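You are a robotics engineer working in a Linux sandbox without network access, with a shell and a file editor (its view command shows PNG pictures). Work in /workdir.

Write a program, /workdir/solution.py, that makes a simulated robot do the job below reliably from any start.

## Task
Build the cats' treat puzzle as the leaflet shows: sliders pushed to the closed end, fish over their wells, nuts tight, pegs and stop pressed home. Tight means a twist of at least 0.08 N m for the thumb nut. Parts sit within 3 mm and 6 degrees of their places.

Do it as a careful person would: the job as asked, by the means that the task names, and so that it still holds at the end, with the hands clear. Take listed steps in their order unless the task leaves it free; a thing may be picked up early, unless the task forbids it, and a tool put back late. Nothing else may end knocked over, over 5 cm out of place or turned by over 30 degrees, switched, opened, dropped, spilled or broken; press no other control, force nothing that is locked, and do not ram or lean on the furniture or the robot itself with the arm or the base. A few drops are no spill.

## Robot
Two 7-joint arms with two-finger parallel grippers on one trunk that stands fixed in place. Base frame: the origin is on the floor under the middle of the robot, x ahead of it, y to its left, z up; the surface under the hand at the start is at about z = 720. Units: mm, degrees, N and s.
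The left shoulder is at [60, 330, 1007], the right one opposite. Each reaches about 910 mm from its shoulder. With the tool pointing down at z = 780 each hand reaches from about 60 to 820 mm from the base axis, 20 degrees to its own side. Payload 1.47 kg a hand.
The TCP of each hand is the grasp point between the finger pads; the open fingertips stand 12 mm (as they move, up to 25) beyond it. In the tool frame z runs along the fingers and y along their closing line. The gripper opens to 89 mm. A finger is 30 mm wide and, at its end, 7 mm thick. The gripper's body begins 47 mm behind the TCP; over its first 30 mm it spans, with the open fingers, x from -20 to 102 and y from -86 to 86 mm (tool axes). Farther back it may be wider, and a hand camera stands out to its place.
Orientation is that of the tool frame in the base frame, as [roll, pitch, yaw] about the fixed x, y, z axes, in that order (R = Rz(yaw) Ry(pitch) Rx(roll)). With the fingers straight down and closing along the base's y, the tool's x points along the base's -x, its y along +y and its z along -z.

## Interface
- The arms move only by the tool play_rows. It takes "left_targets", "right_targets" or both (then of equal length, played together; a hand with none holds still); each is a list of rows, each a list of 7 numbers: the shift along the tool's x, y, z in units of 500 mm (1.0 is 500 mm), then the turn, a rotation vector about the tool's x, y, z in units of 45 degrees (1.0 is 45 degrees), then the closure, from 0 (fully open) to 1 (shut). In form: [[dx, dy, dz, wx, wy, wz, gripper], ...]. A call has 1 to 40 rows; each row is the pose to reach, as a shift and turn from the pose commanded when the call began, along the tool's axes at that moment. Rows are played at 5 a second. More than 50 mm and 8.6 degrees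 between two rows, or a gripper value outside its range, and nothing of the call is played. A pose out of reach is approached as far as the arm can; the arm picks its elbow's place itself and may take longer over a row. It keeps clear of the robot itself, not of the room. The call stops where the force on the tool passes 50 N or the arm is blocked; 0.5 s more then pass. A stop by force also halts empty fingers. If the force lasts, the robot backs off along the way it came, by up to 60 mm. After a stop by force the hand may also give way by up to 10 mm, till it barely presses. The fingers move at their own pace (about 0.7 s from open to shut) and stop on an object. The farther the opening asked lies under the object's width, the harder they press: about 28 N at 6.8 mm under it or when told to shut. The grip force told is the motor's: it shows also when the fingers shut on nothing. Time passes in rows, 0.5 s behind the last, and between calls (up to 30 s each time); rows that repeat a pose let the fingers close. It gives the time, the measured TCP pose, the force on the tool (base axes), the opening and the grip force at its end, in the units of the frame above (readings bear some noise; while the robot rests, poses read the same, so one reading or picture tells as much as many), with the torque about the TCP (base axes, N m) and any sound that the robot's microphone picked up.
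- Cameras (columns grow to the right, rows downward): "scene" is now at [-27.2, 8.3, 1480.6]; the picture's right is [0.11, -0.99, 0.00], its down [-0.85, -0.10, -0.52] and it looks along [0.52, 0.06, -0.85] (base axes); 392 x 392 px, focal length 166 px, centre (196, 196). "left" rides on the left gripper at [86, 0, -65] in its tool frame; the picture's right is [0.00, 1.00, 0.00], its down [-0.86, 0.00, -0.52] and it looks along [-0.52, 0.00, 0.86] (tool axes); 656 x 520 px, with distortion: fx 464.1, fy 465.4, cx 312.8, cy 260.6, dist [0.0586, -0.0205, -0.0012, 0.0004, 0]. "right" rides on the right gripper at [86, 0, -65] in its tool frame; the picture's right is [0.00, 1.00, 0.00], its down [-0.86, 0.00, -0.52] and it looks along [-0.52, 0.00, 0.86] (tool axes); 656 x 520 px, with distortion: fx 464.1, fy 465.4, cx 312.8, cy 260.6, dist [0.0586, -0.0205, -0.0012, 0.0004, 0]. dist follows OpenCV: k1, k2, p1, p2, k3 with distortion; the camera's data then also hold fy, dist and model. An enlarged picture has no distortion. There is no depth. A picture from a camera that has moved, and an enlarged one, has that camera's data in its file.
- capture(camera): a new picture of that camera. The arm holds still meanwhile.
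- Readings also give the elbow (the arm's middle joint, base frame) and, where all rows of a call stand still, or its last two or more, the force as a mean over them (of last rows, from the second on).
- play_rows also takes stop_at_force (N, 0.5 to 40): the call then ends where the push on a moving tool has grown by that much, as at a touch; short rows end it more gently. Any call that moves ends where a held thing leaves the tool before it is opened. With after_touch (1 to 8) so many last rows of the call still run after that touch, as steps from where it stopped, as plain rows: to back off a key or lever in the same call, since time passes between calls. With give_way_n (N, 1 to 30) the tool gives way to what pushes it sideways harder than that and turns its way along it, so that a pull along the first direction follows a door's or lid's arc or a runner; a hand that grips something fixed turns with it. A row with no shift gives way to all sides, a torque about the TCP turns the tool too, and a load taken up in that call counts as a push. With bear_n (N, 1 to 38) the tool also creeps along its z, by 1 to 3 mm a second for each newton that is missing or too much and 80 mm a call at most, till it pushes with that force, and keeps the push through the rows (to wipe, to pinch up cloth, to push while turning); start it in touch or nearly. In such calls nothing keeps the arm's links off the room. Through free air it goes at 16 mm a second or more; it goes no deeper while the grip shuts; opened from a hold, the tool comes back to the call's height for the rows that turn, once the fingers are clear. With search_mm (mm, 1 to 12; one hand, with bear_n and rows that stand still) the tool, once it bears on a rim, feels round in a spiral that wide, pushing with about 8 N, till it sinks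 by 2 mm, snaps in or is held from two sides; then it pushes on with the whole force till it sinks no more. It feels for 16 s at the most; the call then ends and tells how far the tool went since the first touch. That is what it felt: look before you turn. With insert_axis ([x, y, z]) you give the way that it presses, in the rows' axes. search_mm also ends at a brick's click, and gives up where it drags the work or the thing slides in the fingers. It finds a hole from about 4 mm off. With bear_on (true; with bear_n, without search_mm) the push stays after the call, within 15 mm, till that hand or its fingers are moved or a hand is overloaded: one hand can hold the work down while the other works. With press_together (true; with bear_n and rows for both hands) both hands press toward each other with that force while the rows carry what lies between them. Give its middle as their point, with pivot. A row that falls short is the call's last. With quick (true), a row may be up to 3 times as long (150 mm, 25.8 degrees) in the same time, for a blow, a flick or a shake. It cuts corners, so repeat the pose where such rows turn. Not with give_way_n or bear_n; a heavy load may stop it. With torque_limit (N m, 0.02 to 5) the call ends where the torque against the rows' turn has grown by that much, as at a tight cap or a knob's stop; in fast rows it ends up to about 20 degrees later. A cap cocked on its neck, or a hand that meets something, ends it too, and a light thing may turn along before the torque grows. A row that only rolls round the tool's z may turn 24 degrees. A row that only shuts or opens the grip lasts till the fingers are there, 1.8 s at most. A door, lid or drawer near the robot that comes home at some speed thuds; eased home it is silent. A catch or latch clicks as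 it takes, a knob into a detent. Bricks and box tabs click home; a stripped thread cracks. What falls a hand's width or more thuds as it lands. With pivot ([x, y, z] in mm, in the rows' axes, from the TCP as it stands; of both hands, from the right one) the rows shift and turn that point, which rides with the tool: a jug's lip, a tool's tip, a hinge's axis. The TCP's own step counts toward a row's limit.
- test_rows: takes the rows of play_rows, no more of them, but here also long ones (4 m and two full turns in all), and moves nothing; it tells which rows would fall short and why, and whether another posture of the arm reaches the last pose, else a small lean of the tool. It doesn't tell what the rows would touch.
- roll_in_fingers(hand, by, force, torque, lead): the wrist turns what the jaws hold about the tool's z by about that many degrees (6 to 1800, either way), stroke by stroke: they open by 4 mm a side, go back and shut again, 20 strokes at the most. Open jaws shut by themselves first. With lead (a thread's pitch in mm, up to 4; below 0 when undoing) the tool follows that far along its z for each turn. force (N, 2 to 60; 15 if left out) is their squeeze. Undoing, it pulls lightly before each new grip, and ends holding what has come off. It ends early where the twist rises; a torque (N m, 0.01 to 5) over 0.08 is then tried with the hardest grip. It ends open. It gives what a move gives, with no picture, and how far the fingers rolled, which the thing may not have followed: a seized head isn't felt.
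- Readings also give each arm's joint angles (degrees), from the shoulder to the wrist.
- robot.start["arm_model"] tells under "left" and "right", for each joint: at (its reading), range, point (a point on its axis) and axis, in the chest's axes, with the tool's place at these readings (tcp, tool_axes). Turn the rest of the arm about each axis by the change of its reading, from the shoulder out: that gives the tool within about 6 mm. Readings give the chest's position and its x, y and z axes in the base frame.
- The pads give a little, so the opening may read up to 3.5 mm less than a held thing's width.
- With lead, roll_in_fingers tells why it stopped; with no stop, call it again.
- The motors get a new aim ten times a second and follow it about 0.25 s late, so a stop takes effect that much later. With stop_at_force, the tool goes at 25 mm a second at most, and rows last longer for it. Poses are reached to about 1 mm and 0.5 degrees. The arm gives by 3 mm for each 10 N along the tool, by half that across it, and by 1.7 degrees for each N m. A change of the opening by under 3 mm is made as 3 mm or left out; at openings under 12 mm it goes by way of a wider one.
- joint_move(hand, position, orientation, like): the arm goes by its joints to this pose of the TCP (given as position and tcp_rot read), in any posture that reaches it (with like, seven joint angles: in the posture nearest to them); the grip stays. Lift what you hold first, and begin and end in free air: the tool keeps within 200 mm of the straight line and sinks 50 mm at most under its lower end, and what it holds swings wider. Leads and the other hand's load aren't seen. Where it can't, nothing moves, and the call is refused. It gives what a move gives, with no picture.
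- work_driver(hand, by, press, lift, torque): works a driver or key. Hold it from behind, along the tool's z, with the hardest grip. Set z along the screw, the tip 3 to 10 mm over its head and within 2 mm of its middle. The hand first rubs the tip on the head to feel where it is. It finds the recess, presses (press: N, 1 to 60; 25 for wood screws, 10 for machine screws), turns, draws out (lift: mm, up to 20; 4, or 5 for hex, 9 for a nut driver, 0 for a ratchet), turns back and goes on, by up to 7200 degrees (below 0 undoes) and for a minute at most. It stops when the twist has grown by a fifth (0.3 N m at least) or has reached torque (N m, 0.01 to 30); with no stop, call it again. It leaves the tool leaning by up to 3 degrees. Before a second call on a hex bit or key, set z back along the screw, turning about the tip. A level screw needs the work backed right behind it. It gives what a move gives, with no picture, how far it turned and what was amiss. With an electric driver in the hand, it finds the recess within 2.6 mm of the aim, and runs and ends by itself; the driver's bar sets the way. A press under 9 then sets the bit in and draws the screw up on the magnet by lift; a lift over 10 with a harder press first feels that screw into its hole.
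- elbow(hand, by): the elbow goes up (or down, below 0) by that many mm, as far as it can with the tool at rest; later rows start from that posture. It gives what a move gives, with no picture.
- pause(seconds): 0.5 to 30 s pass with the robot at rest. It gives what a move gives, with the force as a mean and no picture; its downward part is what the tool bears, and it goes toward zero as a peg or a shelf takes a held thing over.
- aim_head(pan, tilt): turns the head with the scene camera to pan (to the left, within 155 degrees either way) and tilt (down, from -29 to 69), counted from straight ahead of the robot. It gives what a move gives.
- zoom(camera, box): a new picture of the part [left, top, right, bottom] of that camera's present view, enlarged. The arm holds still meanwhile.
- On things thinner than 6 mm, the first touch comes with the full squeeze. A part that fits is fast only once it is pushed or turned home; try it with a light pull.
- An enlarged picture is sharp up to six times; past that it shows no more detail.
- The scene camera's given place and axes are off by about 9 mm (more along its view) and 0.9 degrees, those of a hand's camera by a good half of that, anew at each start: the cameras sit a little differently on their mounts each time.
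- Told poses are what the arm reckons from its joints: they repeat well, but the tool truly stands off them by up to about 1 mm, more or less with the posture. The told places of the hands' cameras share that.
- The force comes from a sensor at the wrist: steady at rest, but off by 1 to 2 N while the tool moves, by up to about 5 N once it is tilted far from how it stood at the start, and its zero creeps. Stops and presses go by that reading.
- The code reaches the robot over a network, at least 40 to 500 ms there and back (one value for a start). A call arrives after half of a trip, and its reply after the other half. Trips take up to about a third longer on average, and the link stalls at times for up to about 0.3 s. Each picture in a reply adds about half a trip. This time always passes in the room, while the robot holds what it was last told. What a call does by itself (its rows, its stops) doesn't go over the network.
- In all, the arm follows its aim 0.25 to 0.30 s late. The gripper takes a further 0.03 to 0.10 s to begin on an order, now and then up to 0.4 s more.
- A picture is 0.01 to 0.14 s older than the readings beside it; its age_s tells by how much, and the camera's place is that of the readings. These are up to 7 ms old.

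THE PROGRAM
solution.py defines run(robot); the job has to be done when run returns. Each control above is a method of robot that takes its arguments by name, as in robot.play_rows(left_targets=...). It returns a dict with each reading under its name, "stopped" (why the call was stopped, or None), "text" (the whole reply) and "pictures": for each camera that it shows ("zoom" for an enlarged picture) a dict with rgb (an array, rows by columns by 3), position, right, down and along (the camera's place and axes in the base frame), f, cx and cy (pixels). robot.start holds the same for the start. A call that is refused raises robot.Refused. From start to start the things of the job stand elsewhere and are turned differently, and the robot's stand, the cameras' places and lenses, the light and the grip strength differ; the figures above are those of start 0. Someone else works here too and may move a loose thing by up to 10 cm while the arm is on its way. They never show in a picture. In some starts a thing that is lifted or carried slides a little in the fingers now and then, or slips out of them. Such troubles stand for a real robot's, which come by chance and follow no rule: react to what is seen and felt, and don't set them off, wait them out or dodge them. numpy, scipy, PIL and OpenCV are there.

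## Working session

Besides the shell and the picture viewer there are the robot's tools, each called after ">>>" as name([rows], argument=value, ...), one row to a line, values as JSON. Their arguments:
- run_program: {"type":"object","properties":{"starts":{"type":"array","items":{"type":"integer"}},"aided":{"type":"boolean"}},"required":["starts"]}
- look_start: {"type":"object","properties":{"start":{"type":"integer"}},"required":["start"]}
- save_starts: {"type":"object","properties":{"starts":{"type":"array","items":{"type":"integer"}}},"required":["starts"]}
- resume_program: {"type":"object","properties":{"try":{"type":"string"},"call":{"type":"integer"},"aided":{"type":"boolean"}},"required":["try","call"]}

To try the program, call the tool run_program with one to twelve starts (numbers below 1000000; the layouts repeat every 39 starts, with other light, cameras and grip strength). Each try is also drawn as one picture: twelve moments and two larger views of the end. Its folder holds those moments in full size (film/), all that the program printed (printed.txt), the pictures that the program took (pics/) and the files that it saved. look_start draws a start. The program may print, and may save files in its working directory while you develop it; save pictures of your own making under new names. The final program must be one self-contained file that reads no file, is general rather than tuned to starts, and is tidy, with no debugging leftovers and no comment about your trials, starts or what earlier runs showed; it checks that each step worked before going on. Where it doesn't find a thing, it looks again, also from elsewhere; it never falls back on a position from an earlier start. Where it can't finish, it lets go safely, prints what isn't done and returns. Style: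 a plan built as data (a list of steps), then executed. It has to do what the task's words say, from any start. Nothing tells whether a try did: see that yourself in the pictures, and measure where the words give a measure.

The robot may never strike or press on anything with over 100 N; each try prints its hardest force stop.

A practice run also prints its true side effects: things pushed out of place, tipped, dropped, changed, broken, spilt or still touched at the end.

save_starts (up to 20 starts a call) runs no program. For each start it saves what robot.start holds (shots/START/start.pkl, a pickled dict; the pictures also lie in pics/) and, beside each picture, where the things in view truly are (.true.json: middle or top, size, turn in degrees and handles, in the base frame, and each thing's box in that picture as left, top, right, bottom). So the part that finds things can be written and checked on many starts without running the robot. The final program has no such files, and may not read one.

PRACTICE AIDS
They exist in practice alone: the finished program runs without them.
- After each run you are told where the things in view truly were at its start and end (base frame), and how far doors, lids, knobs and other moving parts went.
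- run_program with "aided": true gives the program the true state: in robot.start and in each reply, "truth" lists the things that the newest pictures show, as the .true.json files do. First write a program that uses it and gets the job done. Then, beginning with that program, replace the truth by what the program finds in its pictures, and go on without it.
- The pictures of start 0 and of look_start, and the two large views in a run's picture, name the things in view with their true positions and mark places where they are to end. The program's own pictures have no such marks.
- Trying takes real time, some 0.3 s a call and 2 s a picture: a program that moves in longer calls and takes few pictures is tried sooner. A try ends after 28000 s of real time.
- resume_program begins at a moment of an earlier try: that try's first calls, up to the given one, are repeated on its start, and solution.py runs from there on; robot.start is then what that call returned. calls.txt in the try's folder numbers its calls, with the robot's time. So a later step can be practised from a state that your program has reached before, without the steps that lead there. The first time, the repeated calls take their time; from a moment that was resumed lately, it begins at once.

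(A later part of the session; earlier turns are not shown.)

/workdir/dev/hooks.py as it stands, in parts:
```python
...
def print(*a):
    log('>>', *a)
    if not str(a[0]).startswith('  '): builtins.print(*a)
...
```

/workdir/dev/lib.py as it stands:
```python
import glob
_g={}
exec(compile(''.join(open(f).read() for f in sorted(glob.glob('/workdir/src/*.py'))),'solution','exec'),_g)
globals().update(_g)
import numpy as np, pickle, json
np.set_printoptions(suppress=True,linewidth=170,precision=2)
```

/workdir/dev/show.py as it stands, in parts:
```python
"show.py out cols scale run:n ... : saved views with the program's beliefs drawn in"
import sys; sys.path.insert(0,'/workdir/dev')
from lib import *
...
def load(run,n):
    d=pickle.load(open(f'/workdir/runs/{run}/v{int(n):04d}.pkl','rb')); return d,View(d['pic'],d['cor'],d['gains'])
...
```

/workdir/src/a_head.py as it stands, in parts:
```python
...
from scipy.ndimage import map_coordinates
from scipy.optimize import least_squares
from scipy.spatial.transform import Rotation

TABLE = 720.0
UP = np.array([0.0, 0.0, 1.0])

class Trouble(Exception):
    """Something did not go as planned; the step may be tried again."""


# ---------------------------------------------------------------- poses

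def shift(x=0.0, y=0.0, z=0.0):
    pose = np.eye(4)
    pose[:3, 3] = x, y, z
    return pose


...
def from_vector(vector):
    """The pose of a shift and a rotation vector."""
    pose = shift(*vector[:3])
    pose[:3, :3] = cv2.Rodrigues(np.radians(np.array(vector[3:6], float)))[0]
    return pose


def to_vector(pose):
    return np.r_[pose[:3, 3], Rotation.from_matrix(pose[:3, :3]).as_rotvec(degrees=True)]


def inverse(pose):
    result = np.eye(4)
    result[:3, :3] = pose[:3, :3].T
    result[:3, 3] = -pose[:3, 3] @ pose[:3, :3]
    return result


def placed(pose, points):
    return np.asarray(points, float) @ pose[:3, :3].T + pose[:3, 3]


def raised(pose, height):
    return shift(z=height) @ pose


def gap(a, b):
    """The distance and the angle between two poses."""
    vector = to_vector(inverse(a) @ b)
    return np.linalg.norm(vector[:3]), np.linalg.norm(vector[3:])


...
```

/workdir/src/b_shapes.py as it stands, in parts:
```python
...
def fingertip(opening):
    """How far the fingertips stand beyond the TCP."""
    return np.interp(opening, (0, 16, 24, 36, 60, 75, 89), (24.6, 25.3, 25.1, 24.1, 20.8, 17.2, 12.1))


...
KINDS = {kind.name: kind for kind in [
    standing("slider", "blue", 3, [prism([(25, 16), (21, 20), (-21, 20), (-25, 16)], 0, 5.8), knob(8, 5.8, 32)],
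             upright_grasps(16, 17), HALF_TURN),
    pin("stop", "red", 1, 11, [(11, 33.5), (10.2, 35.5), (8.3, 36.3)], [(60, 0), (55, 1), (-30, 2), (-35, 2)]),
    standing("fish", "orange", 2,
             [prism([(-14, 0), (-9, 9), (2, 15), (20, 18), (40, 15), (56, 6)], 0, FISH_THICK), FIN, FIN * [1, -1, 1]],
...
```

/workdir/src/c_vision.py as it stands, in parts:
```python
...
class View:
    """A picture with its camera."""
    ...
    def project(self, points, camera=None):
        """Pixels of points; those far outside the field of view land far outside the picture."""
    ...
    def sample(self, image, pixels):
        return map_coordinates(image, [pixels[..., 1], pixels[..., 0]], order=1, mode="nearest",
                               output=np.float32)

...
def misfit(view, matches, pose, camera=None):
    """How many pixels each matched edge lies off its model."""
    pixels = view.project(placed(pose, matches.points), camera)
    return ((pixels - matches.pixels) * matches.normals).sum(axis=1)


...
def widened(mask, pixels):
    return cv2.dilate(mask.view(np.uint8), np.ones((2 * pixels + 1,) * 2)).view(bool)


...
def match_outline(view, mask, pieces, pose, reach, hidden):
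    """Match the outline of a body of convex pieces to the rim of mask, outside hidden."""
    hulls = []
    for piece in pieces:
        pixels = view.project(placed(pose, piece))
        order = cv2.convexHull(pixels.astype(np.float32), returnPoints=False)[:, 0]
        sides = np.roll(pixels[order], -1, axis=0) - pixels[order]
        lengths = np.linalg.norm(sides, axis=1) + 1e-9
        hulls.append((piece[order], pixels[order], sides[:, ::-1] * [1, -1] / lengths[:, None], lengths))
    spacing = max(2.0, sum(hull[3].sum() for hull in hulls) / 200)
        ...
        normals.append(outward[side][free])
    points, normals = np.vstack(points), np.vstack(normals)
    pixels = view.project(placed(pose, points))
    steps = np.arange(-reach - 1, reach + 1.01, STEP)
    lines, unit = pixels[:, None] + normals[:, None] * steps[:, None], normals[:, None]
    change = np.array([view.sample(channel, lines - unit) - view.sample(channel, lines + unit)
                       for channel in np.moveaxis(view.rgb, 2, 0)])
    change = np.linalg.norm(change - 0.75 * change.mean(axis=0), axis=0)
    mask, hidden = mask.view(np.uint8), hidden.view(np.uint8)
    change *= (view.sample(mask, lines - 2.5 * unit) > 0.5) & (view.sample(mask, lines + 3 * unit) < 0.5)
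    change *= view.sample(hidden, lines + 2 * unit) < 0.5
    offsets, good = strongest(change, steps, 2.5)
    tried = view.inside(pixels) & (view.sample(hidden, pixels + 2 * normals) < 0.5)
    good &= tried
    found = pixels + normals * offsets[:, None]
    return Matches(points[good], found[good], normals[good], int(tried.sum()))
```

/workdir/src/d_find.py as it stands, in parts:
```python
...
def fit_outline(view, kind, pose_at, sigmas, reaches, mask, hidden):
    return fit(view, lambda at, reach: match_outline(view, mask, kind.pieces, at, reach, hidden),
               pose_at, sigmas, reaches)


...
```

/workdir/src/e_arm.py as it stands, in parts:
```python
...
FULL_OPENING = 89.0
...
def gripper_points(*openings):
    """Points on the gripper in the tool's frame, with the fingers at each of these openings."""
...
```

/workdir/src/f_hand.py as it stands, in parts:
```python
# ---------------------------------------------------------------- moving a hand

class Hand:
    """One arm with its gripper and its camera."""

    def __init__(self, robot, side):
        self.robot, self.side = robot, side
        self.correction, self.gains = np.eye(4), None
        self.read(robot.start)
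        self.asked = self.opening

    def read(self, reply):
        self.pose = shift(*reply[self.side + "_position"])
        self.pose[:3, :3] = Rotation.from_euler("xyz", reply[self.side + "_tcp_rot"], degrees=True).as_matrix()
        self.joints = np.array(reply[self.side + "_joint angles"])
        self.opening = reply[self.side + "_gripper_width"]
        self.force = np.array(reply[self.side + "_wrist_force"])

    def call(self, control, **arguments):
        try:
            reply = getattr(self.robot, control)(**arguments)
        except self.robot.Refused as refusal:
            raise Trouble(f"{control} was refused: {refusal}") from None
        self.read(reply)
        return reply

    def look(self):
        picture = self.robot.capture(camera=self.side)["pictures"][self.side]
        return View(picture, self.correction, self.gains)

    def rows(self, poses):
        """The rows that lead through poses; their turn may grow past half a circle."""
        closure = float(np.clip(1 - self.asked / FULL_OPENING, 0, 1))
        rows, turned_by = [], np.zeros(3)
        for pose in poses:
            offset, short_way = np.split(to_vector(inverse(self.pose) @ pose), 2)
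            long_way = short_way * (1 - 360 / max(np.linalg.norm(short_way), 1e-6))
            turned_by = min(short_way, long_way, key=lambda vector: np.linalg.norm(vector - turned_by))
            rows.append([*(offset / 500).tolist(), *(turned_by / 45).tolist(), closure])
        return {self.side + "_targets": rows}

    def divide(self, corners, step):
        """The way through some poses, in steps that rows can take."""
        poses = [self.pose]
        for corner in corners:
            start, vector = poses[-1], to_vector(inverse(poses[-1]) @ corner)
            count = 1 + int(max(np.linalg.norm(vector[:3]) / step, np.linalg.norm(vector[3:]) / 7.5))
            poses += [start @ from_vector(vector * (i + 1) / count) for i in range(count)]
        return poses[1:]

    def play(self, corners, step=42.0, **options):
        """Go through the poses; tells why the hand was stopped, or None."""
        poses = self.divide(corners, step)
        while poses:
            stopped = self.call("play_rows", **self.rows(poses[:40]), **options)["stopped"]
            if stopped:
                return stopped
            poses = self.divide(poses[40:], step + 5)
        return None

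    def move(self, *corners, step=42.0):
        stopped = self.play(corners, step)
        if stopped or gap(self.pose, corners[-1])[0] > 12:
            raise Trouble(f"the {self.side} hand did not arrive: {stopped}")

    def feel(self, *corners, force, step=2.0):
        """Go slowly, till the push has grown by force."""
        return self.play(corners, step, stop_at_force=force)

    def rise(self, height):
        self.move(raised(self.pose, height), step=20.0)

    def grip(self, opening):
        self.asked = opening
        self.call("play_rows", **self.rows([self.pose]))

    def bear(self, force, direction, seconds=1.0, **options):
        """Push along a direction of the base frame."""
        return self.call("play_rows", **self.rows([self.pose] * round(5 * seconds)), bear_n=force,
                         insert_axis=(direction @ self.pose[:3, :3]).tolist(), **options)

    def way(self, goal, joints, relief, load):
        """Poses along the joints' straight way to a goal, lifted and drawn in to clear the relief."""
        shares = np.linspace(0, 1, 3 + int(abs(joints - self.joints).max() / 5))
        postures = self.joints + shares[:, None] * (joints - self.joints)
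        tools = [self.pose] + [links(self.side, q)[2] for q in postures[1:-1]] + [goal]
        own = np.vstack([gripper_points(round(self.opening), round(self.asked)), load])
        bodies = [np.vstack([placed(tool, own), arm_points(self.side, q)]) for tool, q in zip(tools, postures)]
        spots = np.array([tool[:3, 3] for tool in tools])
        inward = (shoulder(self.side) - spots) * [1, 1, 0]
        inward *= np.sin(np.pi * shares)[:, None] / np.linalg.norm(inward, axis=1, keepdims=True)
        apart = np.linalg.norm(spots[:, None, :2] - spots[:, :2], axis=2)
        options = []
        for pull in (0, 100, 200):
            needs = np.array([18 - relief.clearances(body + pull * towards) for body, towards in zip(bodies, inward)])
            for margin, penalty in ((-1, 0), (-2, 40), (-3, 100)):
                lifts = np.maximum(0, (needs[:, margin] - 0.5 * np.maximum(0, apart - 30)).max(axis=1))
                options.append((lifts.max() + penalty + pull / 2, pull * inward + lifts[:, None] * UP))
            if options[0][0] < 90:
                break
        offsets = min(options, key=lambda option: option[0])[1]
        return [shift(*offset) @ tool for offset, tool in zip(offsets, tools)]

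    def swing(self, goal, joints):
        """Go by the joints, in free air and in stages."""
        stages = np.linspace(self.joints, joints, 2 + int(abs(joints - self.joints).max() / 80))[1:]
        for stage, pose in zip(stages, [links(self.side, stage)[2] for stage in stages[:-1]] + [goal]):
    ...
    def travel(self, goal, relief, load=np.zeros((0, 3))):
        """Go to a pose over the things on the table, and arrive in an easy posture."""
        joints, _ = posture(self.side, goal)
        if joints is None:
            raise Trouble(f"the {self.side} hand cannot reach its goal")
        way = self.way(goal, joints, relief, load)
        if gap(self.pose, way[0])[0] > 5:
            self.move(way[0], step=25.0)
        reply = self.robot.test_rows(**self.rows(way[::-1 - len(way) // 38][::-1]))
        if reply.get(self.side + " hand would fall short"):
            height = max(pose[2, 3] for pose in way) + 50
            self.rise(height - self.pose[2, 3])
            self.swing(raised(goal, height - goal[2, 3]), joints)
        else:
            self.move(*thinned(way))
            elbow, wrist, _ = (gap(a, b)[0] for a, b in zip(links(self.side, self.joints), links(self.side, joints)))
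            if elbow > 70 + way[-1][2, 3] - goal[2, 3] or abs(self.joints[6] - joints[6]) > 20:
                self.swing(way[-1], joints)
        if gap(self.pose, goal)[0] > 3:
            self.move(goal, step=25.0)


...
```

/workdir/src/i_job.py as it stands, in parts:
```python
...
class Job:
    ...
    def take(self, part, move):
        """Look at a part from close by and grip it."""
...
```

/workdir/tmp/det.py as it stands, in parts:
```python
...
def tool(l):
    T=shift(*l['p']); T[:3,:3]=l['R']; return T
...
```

View /workdir/tmp/a.png

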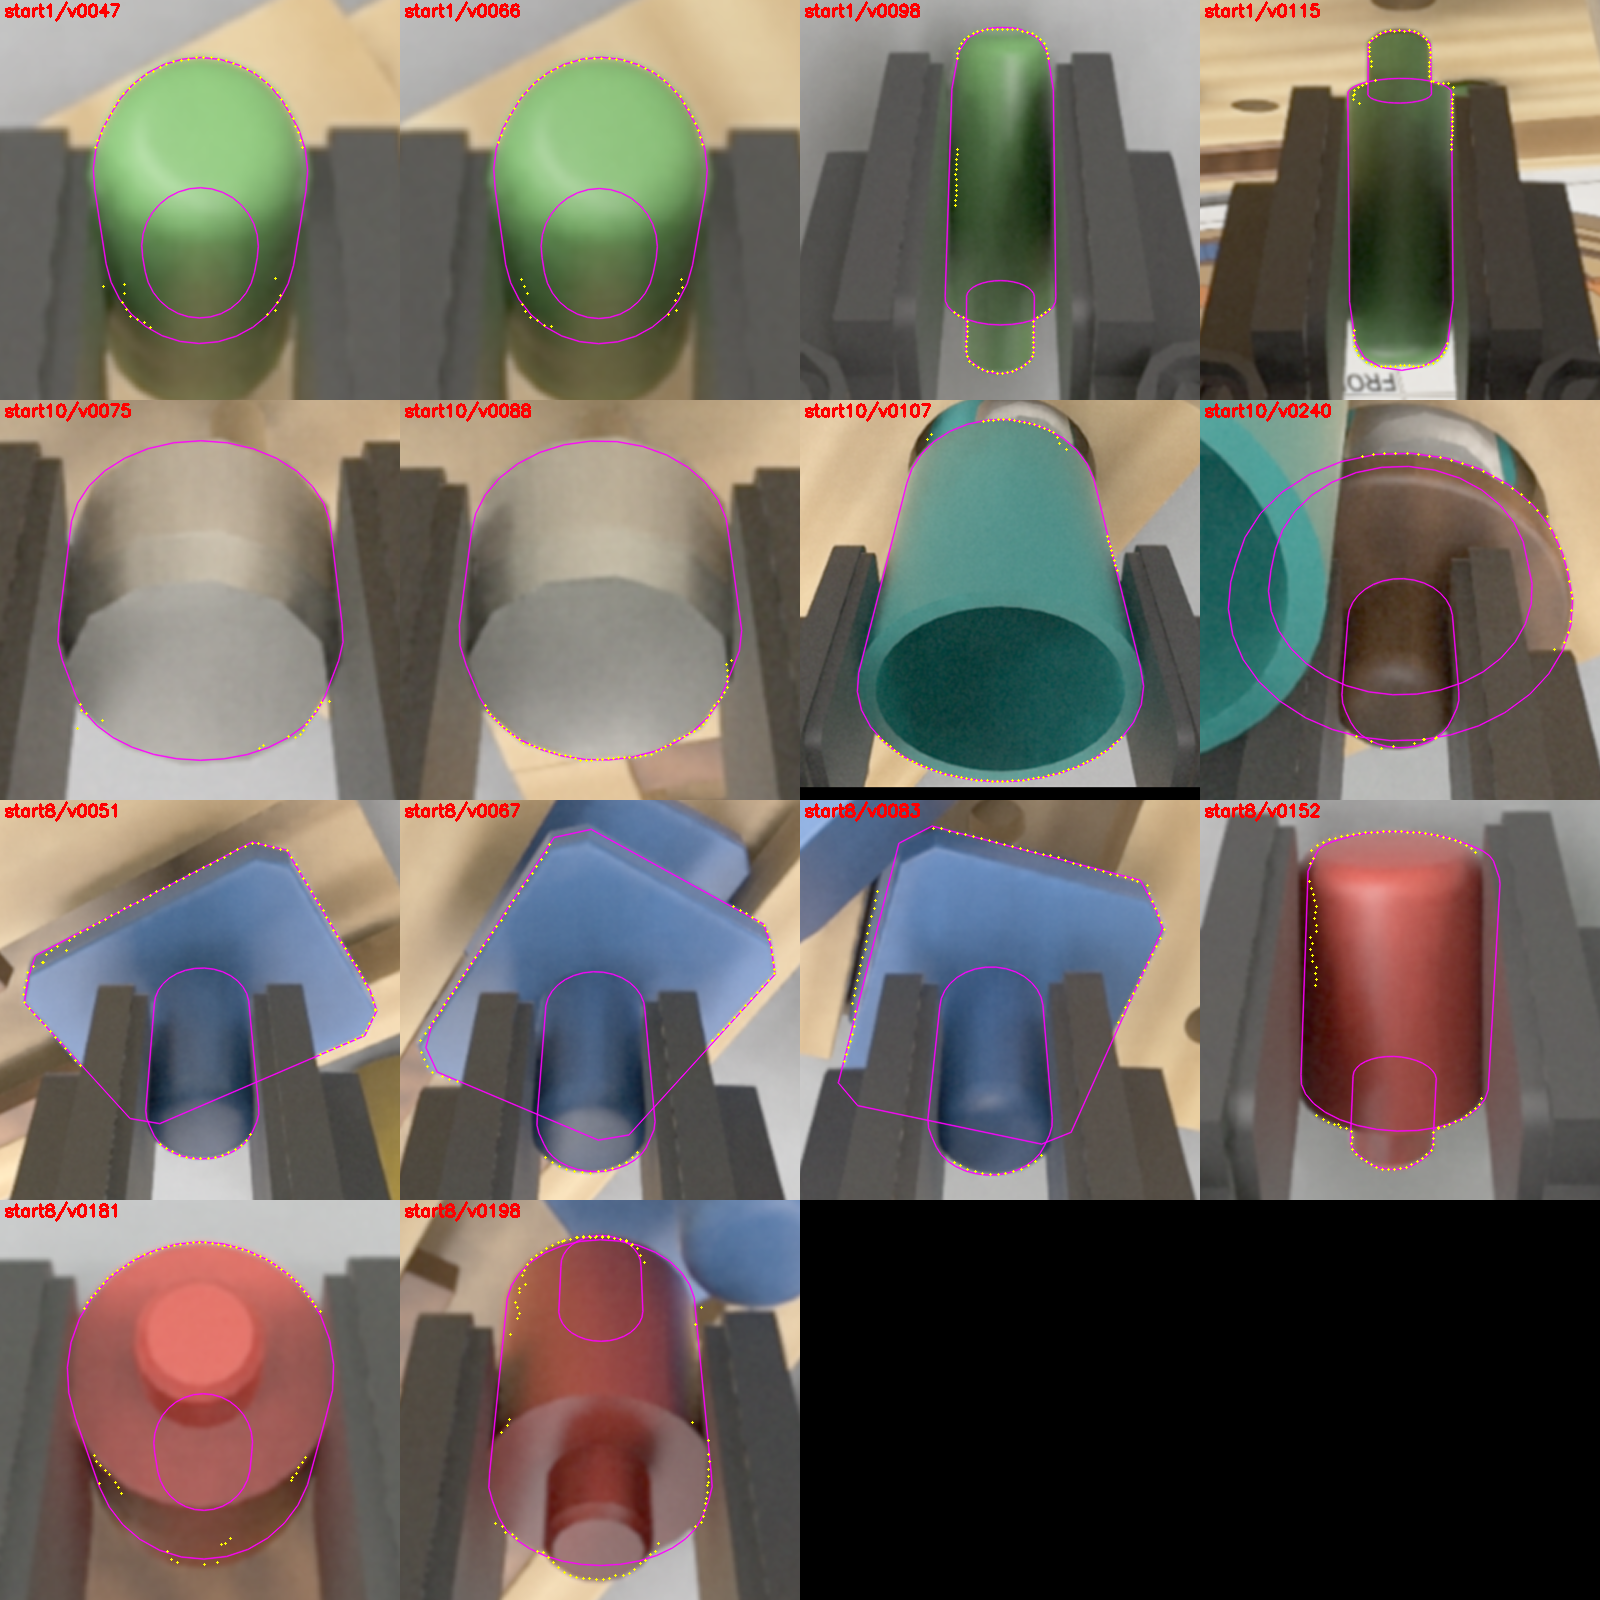

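```bash
cd /workdir; cp -r src tmp/src_v1; python - <<'E'
import re
s=open('src/a_head.py').read().replace("from scipy.optimize import least_squares\n","")
s=s.replace('''class Trouble(Exception):
    """Something did not go as planned; the step may be tried again."""
''','''class Trouble(Exception):
    """Something did not go as planned; the step may be tried again."""


class Moved(Trouble):
    """Things are not where they were last seen; nothing was touched yet."""
''')
open('src/a_head.py','w').write(s)

s=open('src/f_hand.py').read()
a,b=s.index('class Hand:'),s.index('    def way(')
s=s[:a]+'''class Hand:
    """One arm with its gripper and its camera. pose is where it is, aim where it was told to be."""

    def __init__(self, robot, side):
        self.robot, self.side = robot, side
        self.correction, self.gains = np.eye(4), None
        self.read(robot.start)
        self.aim, self.asked, self.heard = self.pose, self.opening, ""

    def read(self, reply):
        self.pose = shift(*reply[self.side + "_position"])
        self.pose[:3, :3] = Rotation.from_euler("xyz", reply[self.side + "_tcp_rot"], degrees=True).as_matrix()
        self.joints = np.array(reply[self.side + "_joint angles"])
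        self.opening = reply[self.side + "_gripper_width"]
        self.force = np.array(reply[self.side + "_wrist_force"])

    def call(self, control, **arguments):
        try:
            reply = getattr(self.robot, control)(**arguments)
        except self.robot.Refused as refusal:
            raise Trouble(f"{control} was refused: {refusal}") from None
        self.read(reply)
        self.heard += str(reply.get("heard", ""))
        return reply

    def look(self):
        picture = self.robot.capture(camera=self.side)["pictures"][self.side]
        return View(picture, self.correction, self.gains)

    def settle(self):
        """In free air the hand stands near its aim, so each reading tells a little about that."""
        distance, angle = gap(self.aim, self.pose)
        share = 0.25 if distance < 2 and angle < 1 else 1.0
        self.aim = self.aim @ from_vector(share * to_vector(inverse(self.aim) @ self.pose))

    def rows(self, poses):
        """The rows that lead through poses; their turn may grow past half a circle."""
        closure = float(np.clip(1 - self.asked / FULL_OPENING, 0, 1))
        rows, turned_by = [], np.zeros(3)
        for pose in poses:
            offset, short_way = np.split(to_vector(inverse(self.aim) @ pose), 2)
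            long_way = short_way * (1 - 360 / max(np.linalg.norm(short_way), 1e-6))
            turned_by = min(short_way, long_way, key=lambda vector: np.linalg.norm(vector - turned_by))
            rows.append([*(offset / 500).tolist(), *(turned_by / 45).tolist(), closure])
        return {self.side + "_targets": rows}

    def divide(self, corners, step):
        """The way through some poses, in steps that rows can take."""
        poses = [self.aim]
        for corner in corners:
            start, vector = poses[-1], to_vector(inverse(poses[-1]) @ corner)
            count = 1 + int(max(np.linalg.norm(vector[:3]) / step, np.linalg.norm(vector[3:]) / 7.5))
            poses += [start @ from_vector(vector * (i + 1) / count) for i in range(count)]
        return poses[1:]

    def move(self, *corners, step=42.0):
        """Go through some poses in free air."""
        poses = self.divide(corners, step)
        while poses:
            stopped = self.call("play_rows", **self.rows(poses[:40]))["stopped"]
            self.aim = poses[:40][-1]
            if stopped or gap(self.pose, self.aim)[0] > 12:
                self.aim = self.pose
                raise Trouble(f"the {self.side} hand did not arrive: {stopped or 'it fell short'}")
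            self.settle()
            poses = self.divide(poses[40:], step + 5)

    def feel(self, goal, force, step=2.0):
        """Go straight and slowly toward a pose; tells whether the push grew by force on the way."""
        line = goal[:3, 3] - self.aim[:3, 3]
        poses = self.divide([goal], max(step, np.linalg.norm(line) / 39))
        stopped = self.call("play_rows", **self.rows(poses), stop_at_force=force)["stopped"]
        lacking = (goal[:3, 3] - self.pose[:3, 3]) @ line / (line @ line + 1e-9) if stopped else 0.0
        self.aim = shift(*-lacking * line) @ goal
        return bool(stopped)

    def rise(self, height):
        """Go straight up from where the hand is."""
        self.move(raised(self.aim, height + self.pose[2, 3] - self.aim[2, 3]), step=20.0)

    def grip(self, opening):
        self.asked = opening
        self.call("play_rows", **self.rows([self.aim]))

    def search_hole(self, radius):
        """Bear down and feel round in a spiral."""
        self.call("play_rows", **self.rows([self.aim] * 3), bear_n=9, search_mm=radius,
                  insert_axis=(-UP @ self.aim[:3, :3]).tolist())
        self.aim = self.pose

    def roll(self, torque):
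        """Screw on what is between the fingers; tells whether the twist rose to torque."""
        reply = self.call("roll_in_fingers", hand=self.side, by=1800, force=15, torque=torque, lead=1.0)
        self.aim = self.pose
        return "torque asked" in (reply["stopped"] or "")

'''+s[b:]
s=s.replace('''        tools = [self.pose] + [links''','''        tools = [self.aim] + [links''')
s=s.replace('''        own = np.vstack([gripper_points(round(self.opening), round(self.asked)), load])
''','''        gripper = gripper_points(round(self.opening), round(self.asked))
        own = np.vstack([gripper, load])
        least = np.array([TABLE + CRUISE - placed(tool, gripper)[:, 2].min() for tool in tools])
''')
s=s.replace('''                lifts = np.maximum(0, (needs[:, margin] - 0.5 * np.maximum(0, apart - 30)).max(axis=1))
''','''                lifts = np.maximum(needs[:, margin], least) - 0.5 * np.maximum(0, apart - 30)
                lifts = np.maximum(0, lifts.max(axis=1))
''')
s=s.replace('''            if stopped:
                raise Trouble(f"the {self.side} hand did not arrive: {stopped}")

    def travel''','''            self.aim = pose
            self.settle()
            if stopped:
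                raise Trouble(f"the {self.side} hand did not arrive: {stopped}")

    def travel''')
s=s.replace("gap(self.pose, way[0])[0] > 5","gap(self.aim, way[0])[0] > 5").replace("if gap(self.pose, goal)[0] > 3:","if gap(self.aim, goal)[0] > 3:")
s=s.replace('''moving a hand

''','''moving a hand

CRUISE = 58.0


''',1)
open('src/f_hand.py','w').write(s)

s=open('src/c_vision.py').read()
s=s.replace('''    """Match the outline of a body of convex pieces to the rim of mask, outside hidden."""''','''    """Match the outline of a body of convex pieces to the rim of mask, or to any edge if that is None."""''')
s=s.replace('''    mask, hidden = mask.view(np.uint8), hidden.view(np.uint8)
    change *= (view.sample(mask, lines - 2.5 * unit) > 0.5) & (view.sample(mask, lines + 3 * unit) < 0.5)
''','''    hidden = hidden.view(np.uint8)
    if mask is not None:
        inner, outer = (view.sample(mask.view(np.uint8), lines + away * unit) for away in (-2.5, 3))
        change *= (inner > 0.5) & (outer < 0.5)
''')
open('src/c_vision.py','w').write(s)
E
cat > tmp/held.py <<'E'
import sys,glob; sys.path.insert(0,'/workdir/dev')
from show import *
tiles=[]
for f in sorted(sum([glob.glob(f'runs/{a}*/v*.pkl') for a in sys.argv[1:]],[])):
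    d=pickle.load(open(f,'rb'))
    if not d['held']: continue
    v=View(d['pic'],d['cor'],d['gains']); kind=KINDS[d['held']]; tool,hold=d['tool'],d['hold']
    mask,hidden=None,widened(v.fingers,2)
    pinched=shift(z=fingertip(d['width'])-8)
    at=lambda x: tool@pinched@from_vector(x)@inverse(hold@pinched)
    out=[]
    for sig,re in (((.5,.5,.5,.3,.5,1),(8,5,3)),((3,1,3,.3,6,2),(12,8,5,3))):
        s=fit_outline(v,kind,at,sig,re,mask,hidden); m=match_outline(v,None,kind.pieces,s.pose,8,hidden); out.append(s._replace(quality=(abs(misfit(v,m,s.pose))<1.5).sum()/(m.tried+8)))
    print(f[5:],kind.name,*['| q%.2f %s'%(s.quality,to_vector(inverse(tool@pinched)@s.pose@hold@pinched).round(1)) for s in out])
    s=out[1]; q=np.vstack([v.project(placed(s.pose,p)) for p in kind.pieces]); c=(q.min(0)+q.max(0))/2; z=400/(np.ptp(q,axis=0).max()+30)
    A=np.array([[z,0,200-z*c[0]],[0,z,200-z*c[1]]]); im=cv2.warpAffine((255*(v.rgb.clip(0,255)/255)**.55).astype('u1'),A,(400,400),flags=cv2.INTER_CUBIC)
    for p in kind.pieces: cv2.polylines(im,[cv2.convexHull(np.round((v.project(placed(s.pose,p))*z+A[:,2])*16).astype('i4'))],True,(255,0,255),1,cv2.LINE_AA,4)
    for p in match_outline(v,mask,kind.pieces,s.pose,8,hidden).pixels: cv2.circle(im,tuple(np.round(p*z+A[:,2]).astype(int)),1,(255,255,0),-1)
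    cv2.putText(im,f[9:-4],(4,16),0,.55,(255,0,0),2); tiles.append(im)
tiles+=[tiles[0]*0]*(-len(tiles)%4)
cv2.imwrite('tmp/a.png',np.vstack([np.hstack(tiles[i:i+4]) for i in range(0,len(tiles),4)])[...,::-1])
E
OPENBLAS_NUM_THREADS=1 python tmp/held.py 009
```

```text
009_start1/v0047.pkl peg | q0.82 [-0.4 -0.2 -1.   0.1 -1.2  1. ] | q0.89 [-1.  -0.2 -0.2  0.  -2.2  1.1]
009_start1/v0066.pkl peg | q0.87 [-0.   0.1 -1.   0.  -1.5  0.9] | q0.88 [ 0.5  0.1 -1.6  0.  -1.7  1.1]
009_start1/v0098.pkl peg | q0.90 [ 0.   0.   0.1 -0.  -0.2  0.5] | q0.90 [-0.7 -0.   1.5 -0.  -3.   0.4]
009_start1/v0115.pkl peg | q0.85 [ 0.6  0.6  0.1 -0.   0.2 -0.3] | q0.84 [ 0.8  0.6 -0.5 -0.   1.2 -0.5]
009_start10/v0075.pkl nut | q0.82 [-0.7  0.  -1.9 -0.1 -0.3 -0. ] | q0.81 [-0.4  0.  -2.1 -0.  -1.  -0. ]
009_start10/v0088.pkl nut | q0.86 [ 0.5  0.5 -0.2 -0.  -0.1 -0. ] | q0.85 [ 0.7  0.5 -0.3 -0.  -1.4  0.2]
009_start10/v0107.pkl teal cup | q0.89 [-0.8  0.2  0.3  0.1 -0.2  0. ] | q0.86 [-1.5  0.3  0.5  0.3  1.  -0. ]
009_start10/v0240.pkl lid | q0.43 [-0.2  0.2 -0.1 -0.1  0.   0.1] | q0.45 [-0.3  0.2 -0.  -0.1 -0.   0.4]
009_start8/v0051.pkl slider | q0.92 [-0.5 -0.9 -0.8  0.2  0.1 -0.2] | q0.93 [-0.5 -0.9 -0.8  0.1  0.3 -0.2]
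009_start8/v0067.pkl slider | q0.53 [-0.3 -0.7 -1.  -0.1  0.2  2.4] | q0.64 [-0.3 -0.9 -1.1 -0.1  0.9  3.1]
009_start8/v0083.pkl slider | q0.76 [-0.3 -0.2 -0.9  0.1  0.2  2.4] | q0.78 [-0.4 -0.2 -1.1  0.1  1.   2.4]
009_start8/v0152.pkl stop | q0.78 [-0.5  0.  -0.6  0.1 -0.2  0.4] | q0.78 [ 0.2  0.2 -2.4 -0.   3.7  0.8]
009_start8/v0181.pkl stop | q0.80 [ 0.5 -1.  -0.8  0.  -1.3  0.2] | q0.81 [ 0.1 -1.  -0.2  0.  -2.5  0.2]
009_start8/v0198.pkl stop | q0.54 [ 0.3 -1.5 -1.3  0.2  0.6 -0. ] | q0.73 [-0.7 -1.5 -2.6  0.   6.6 -0.1]
```

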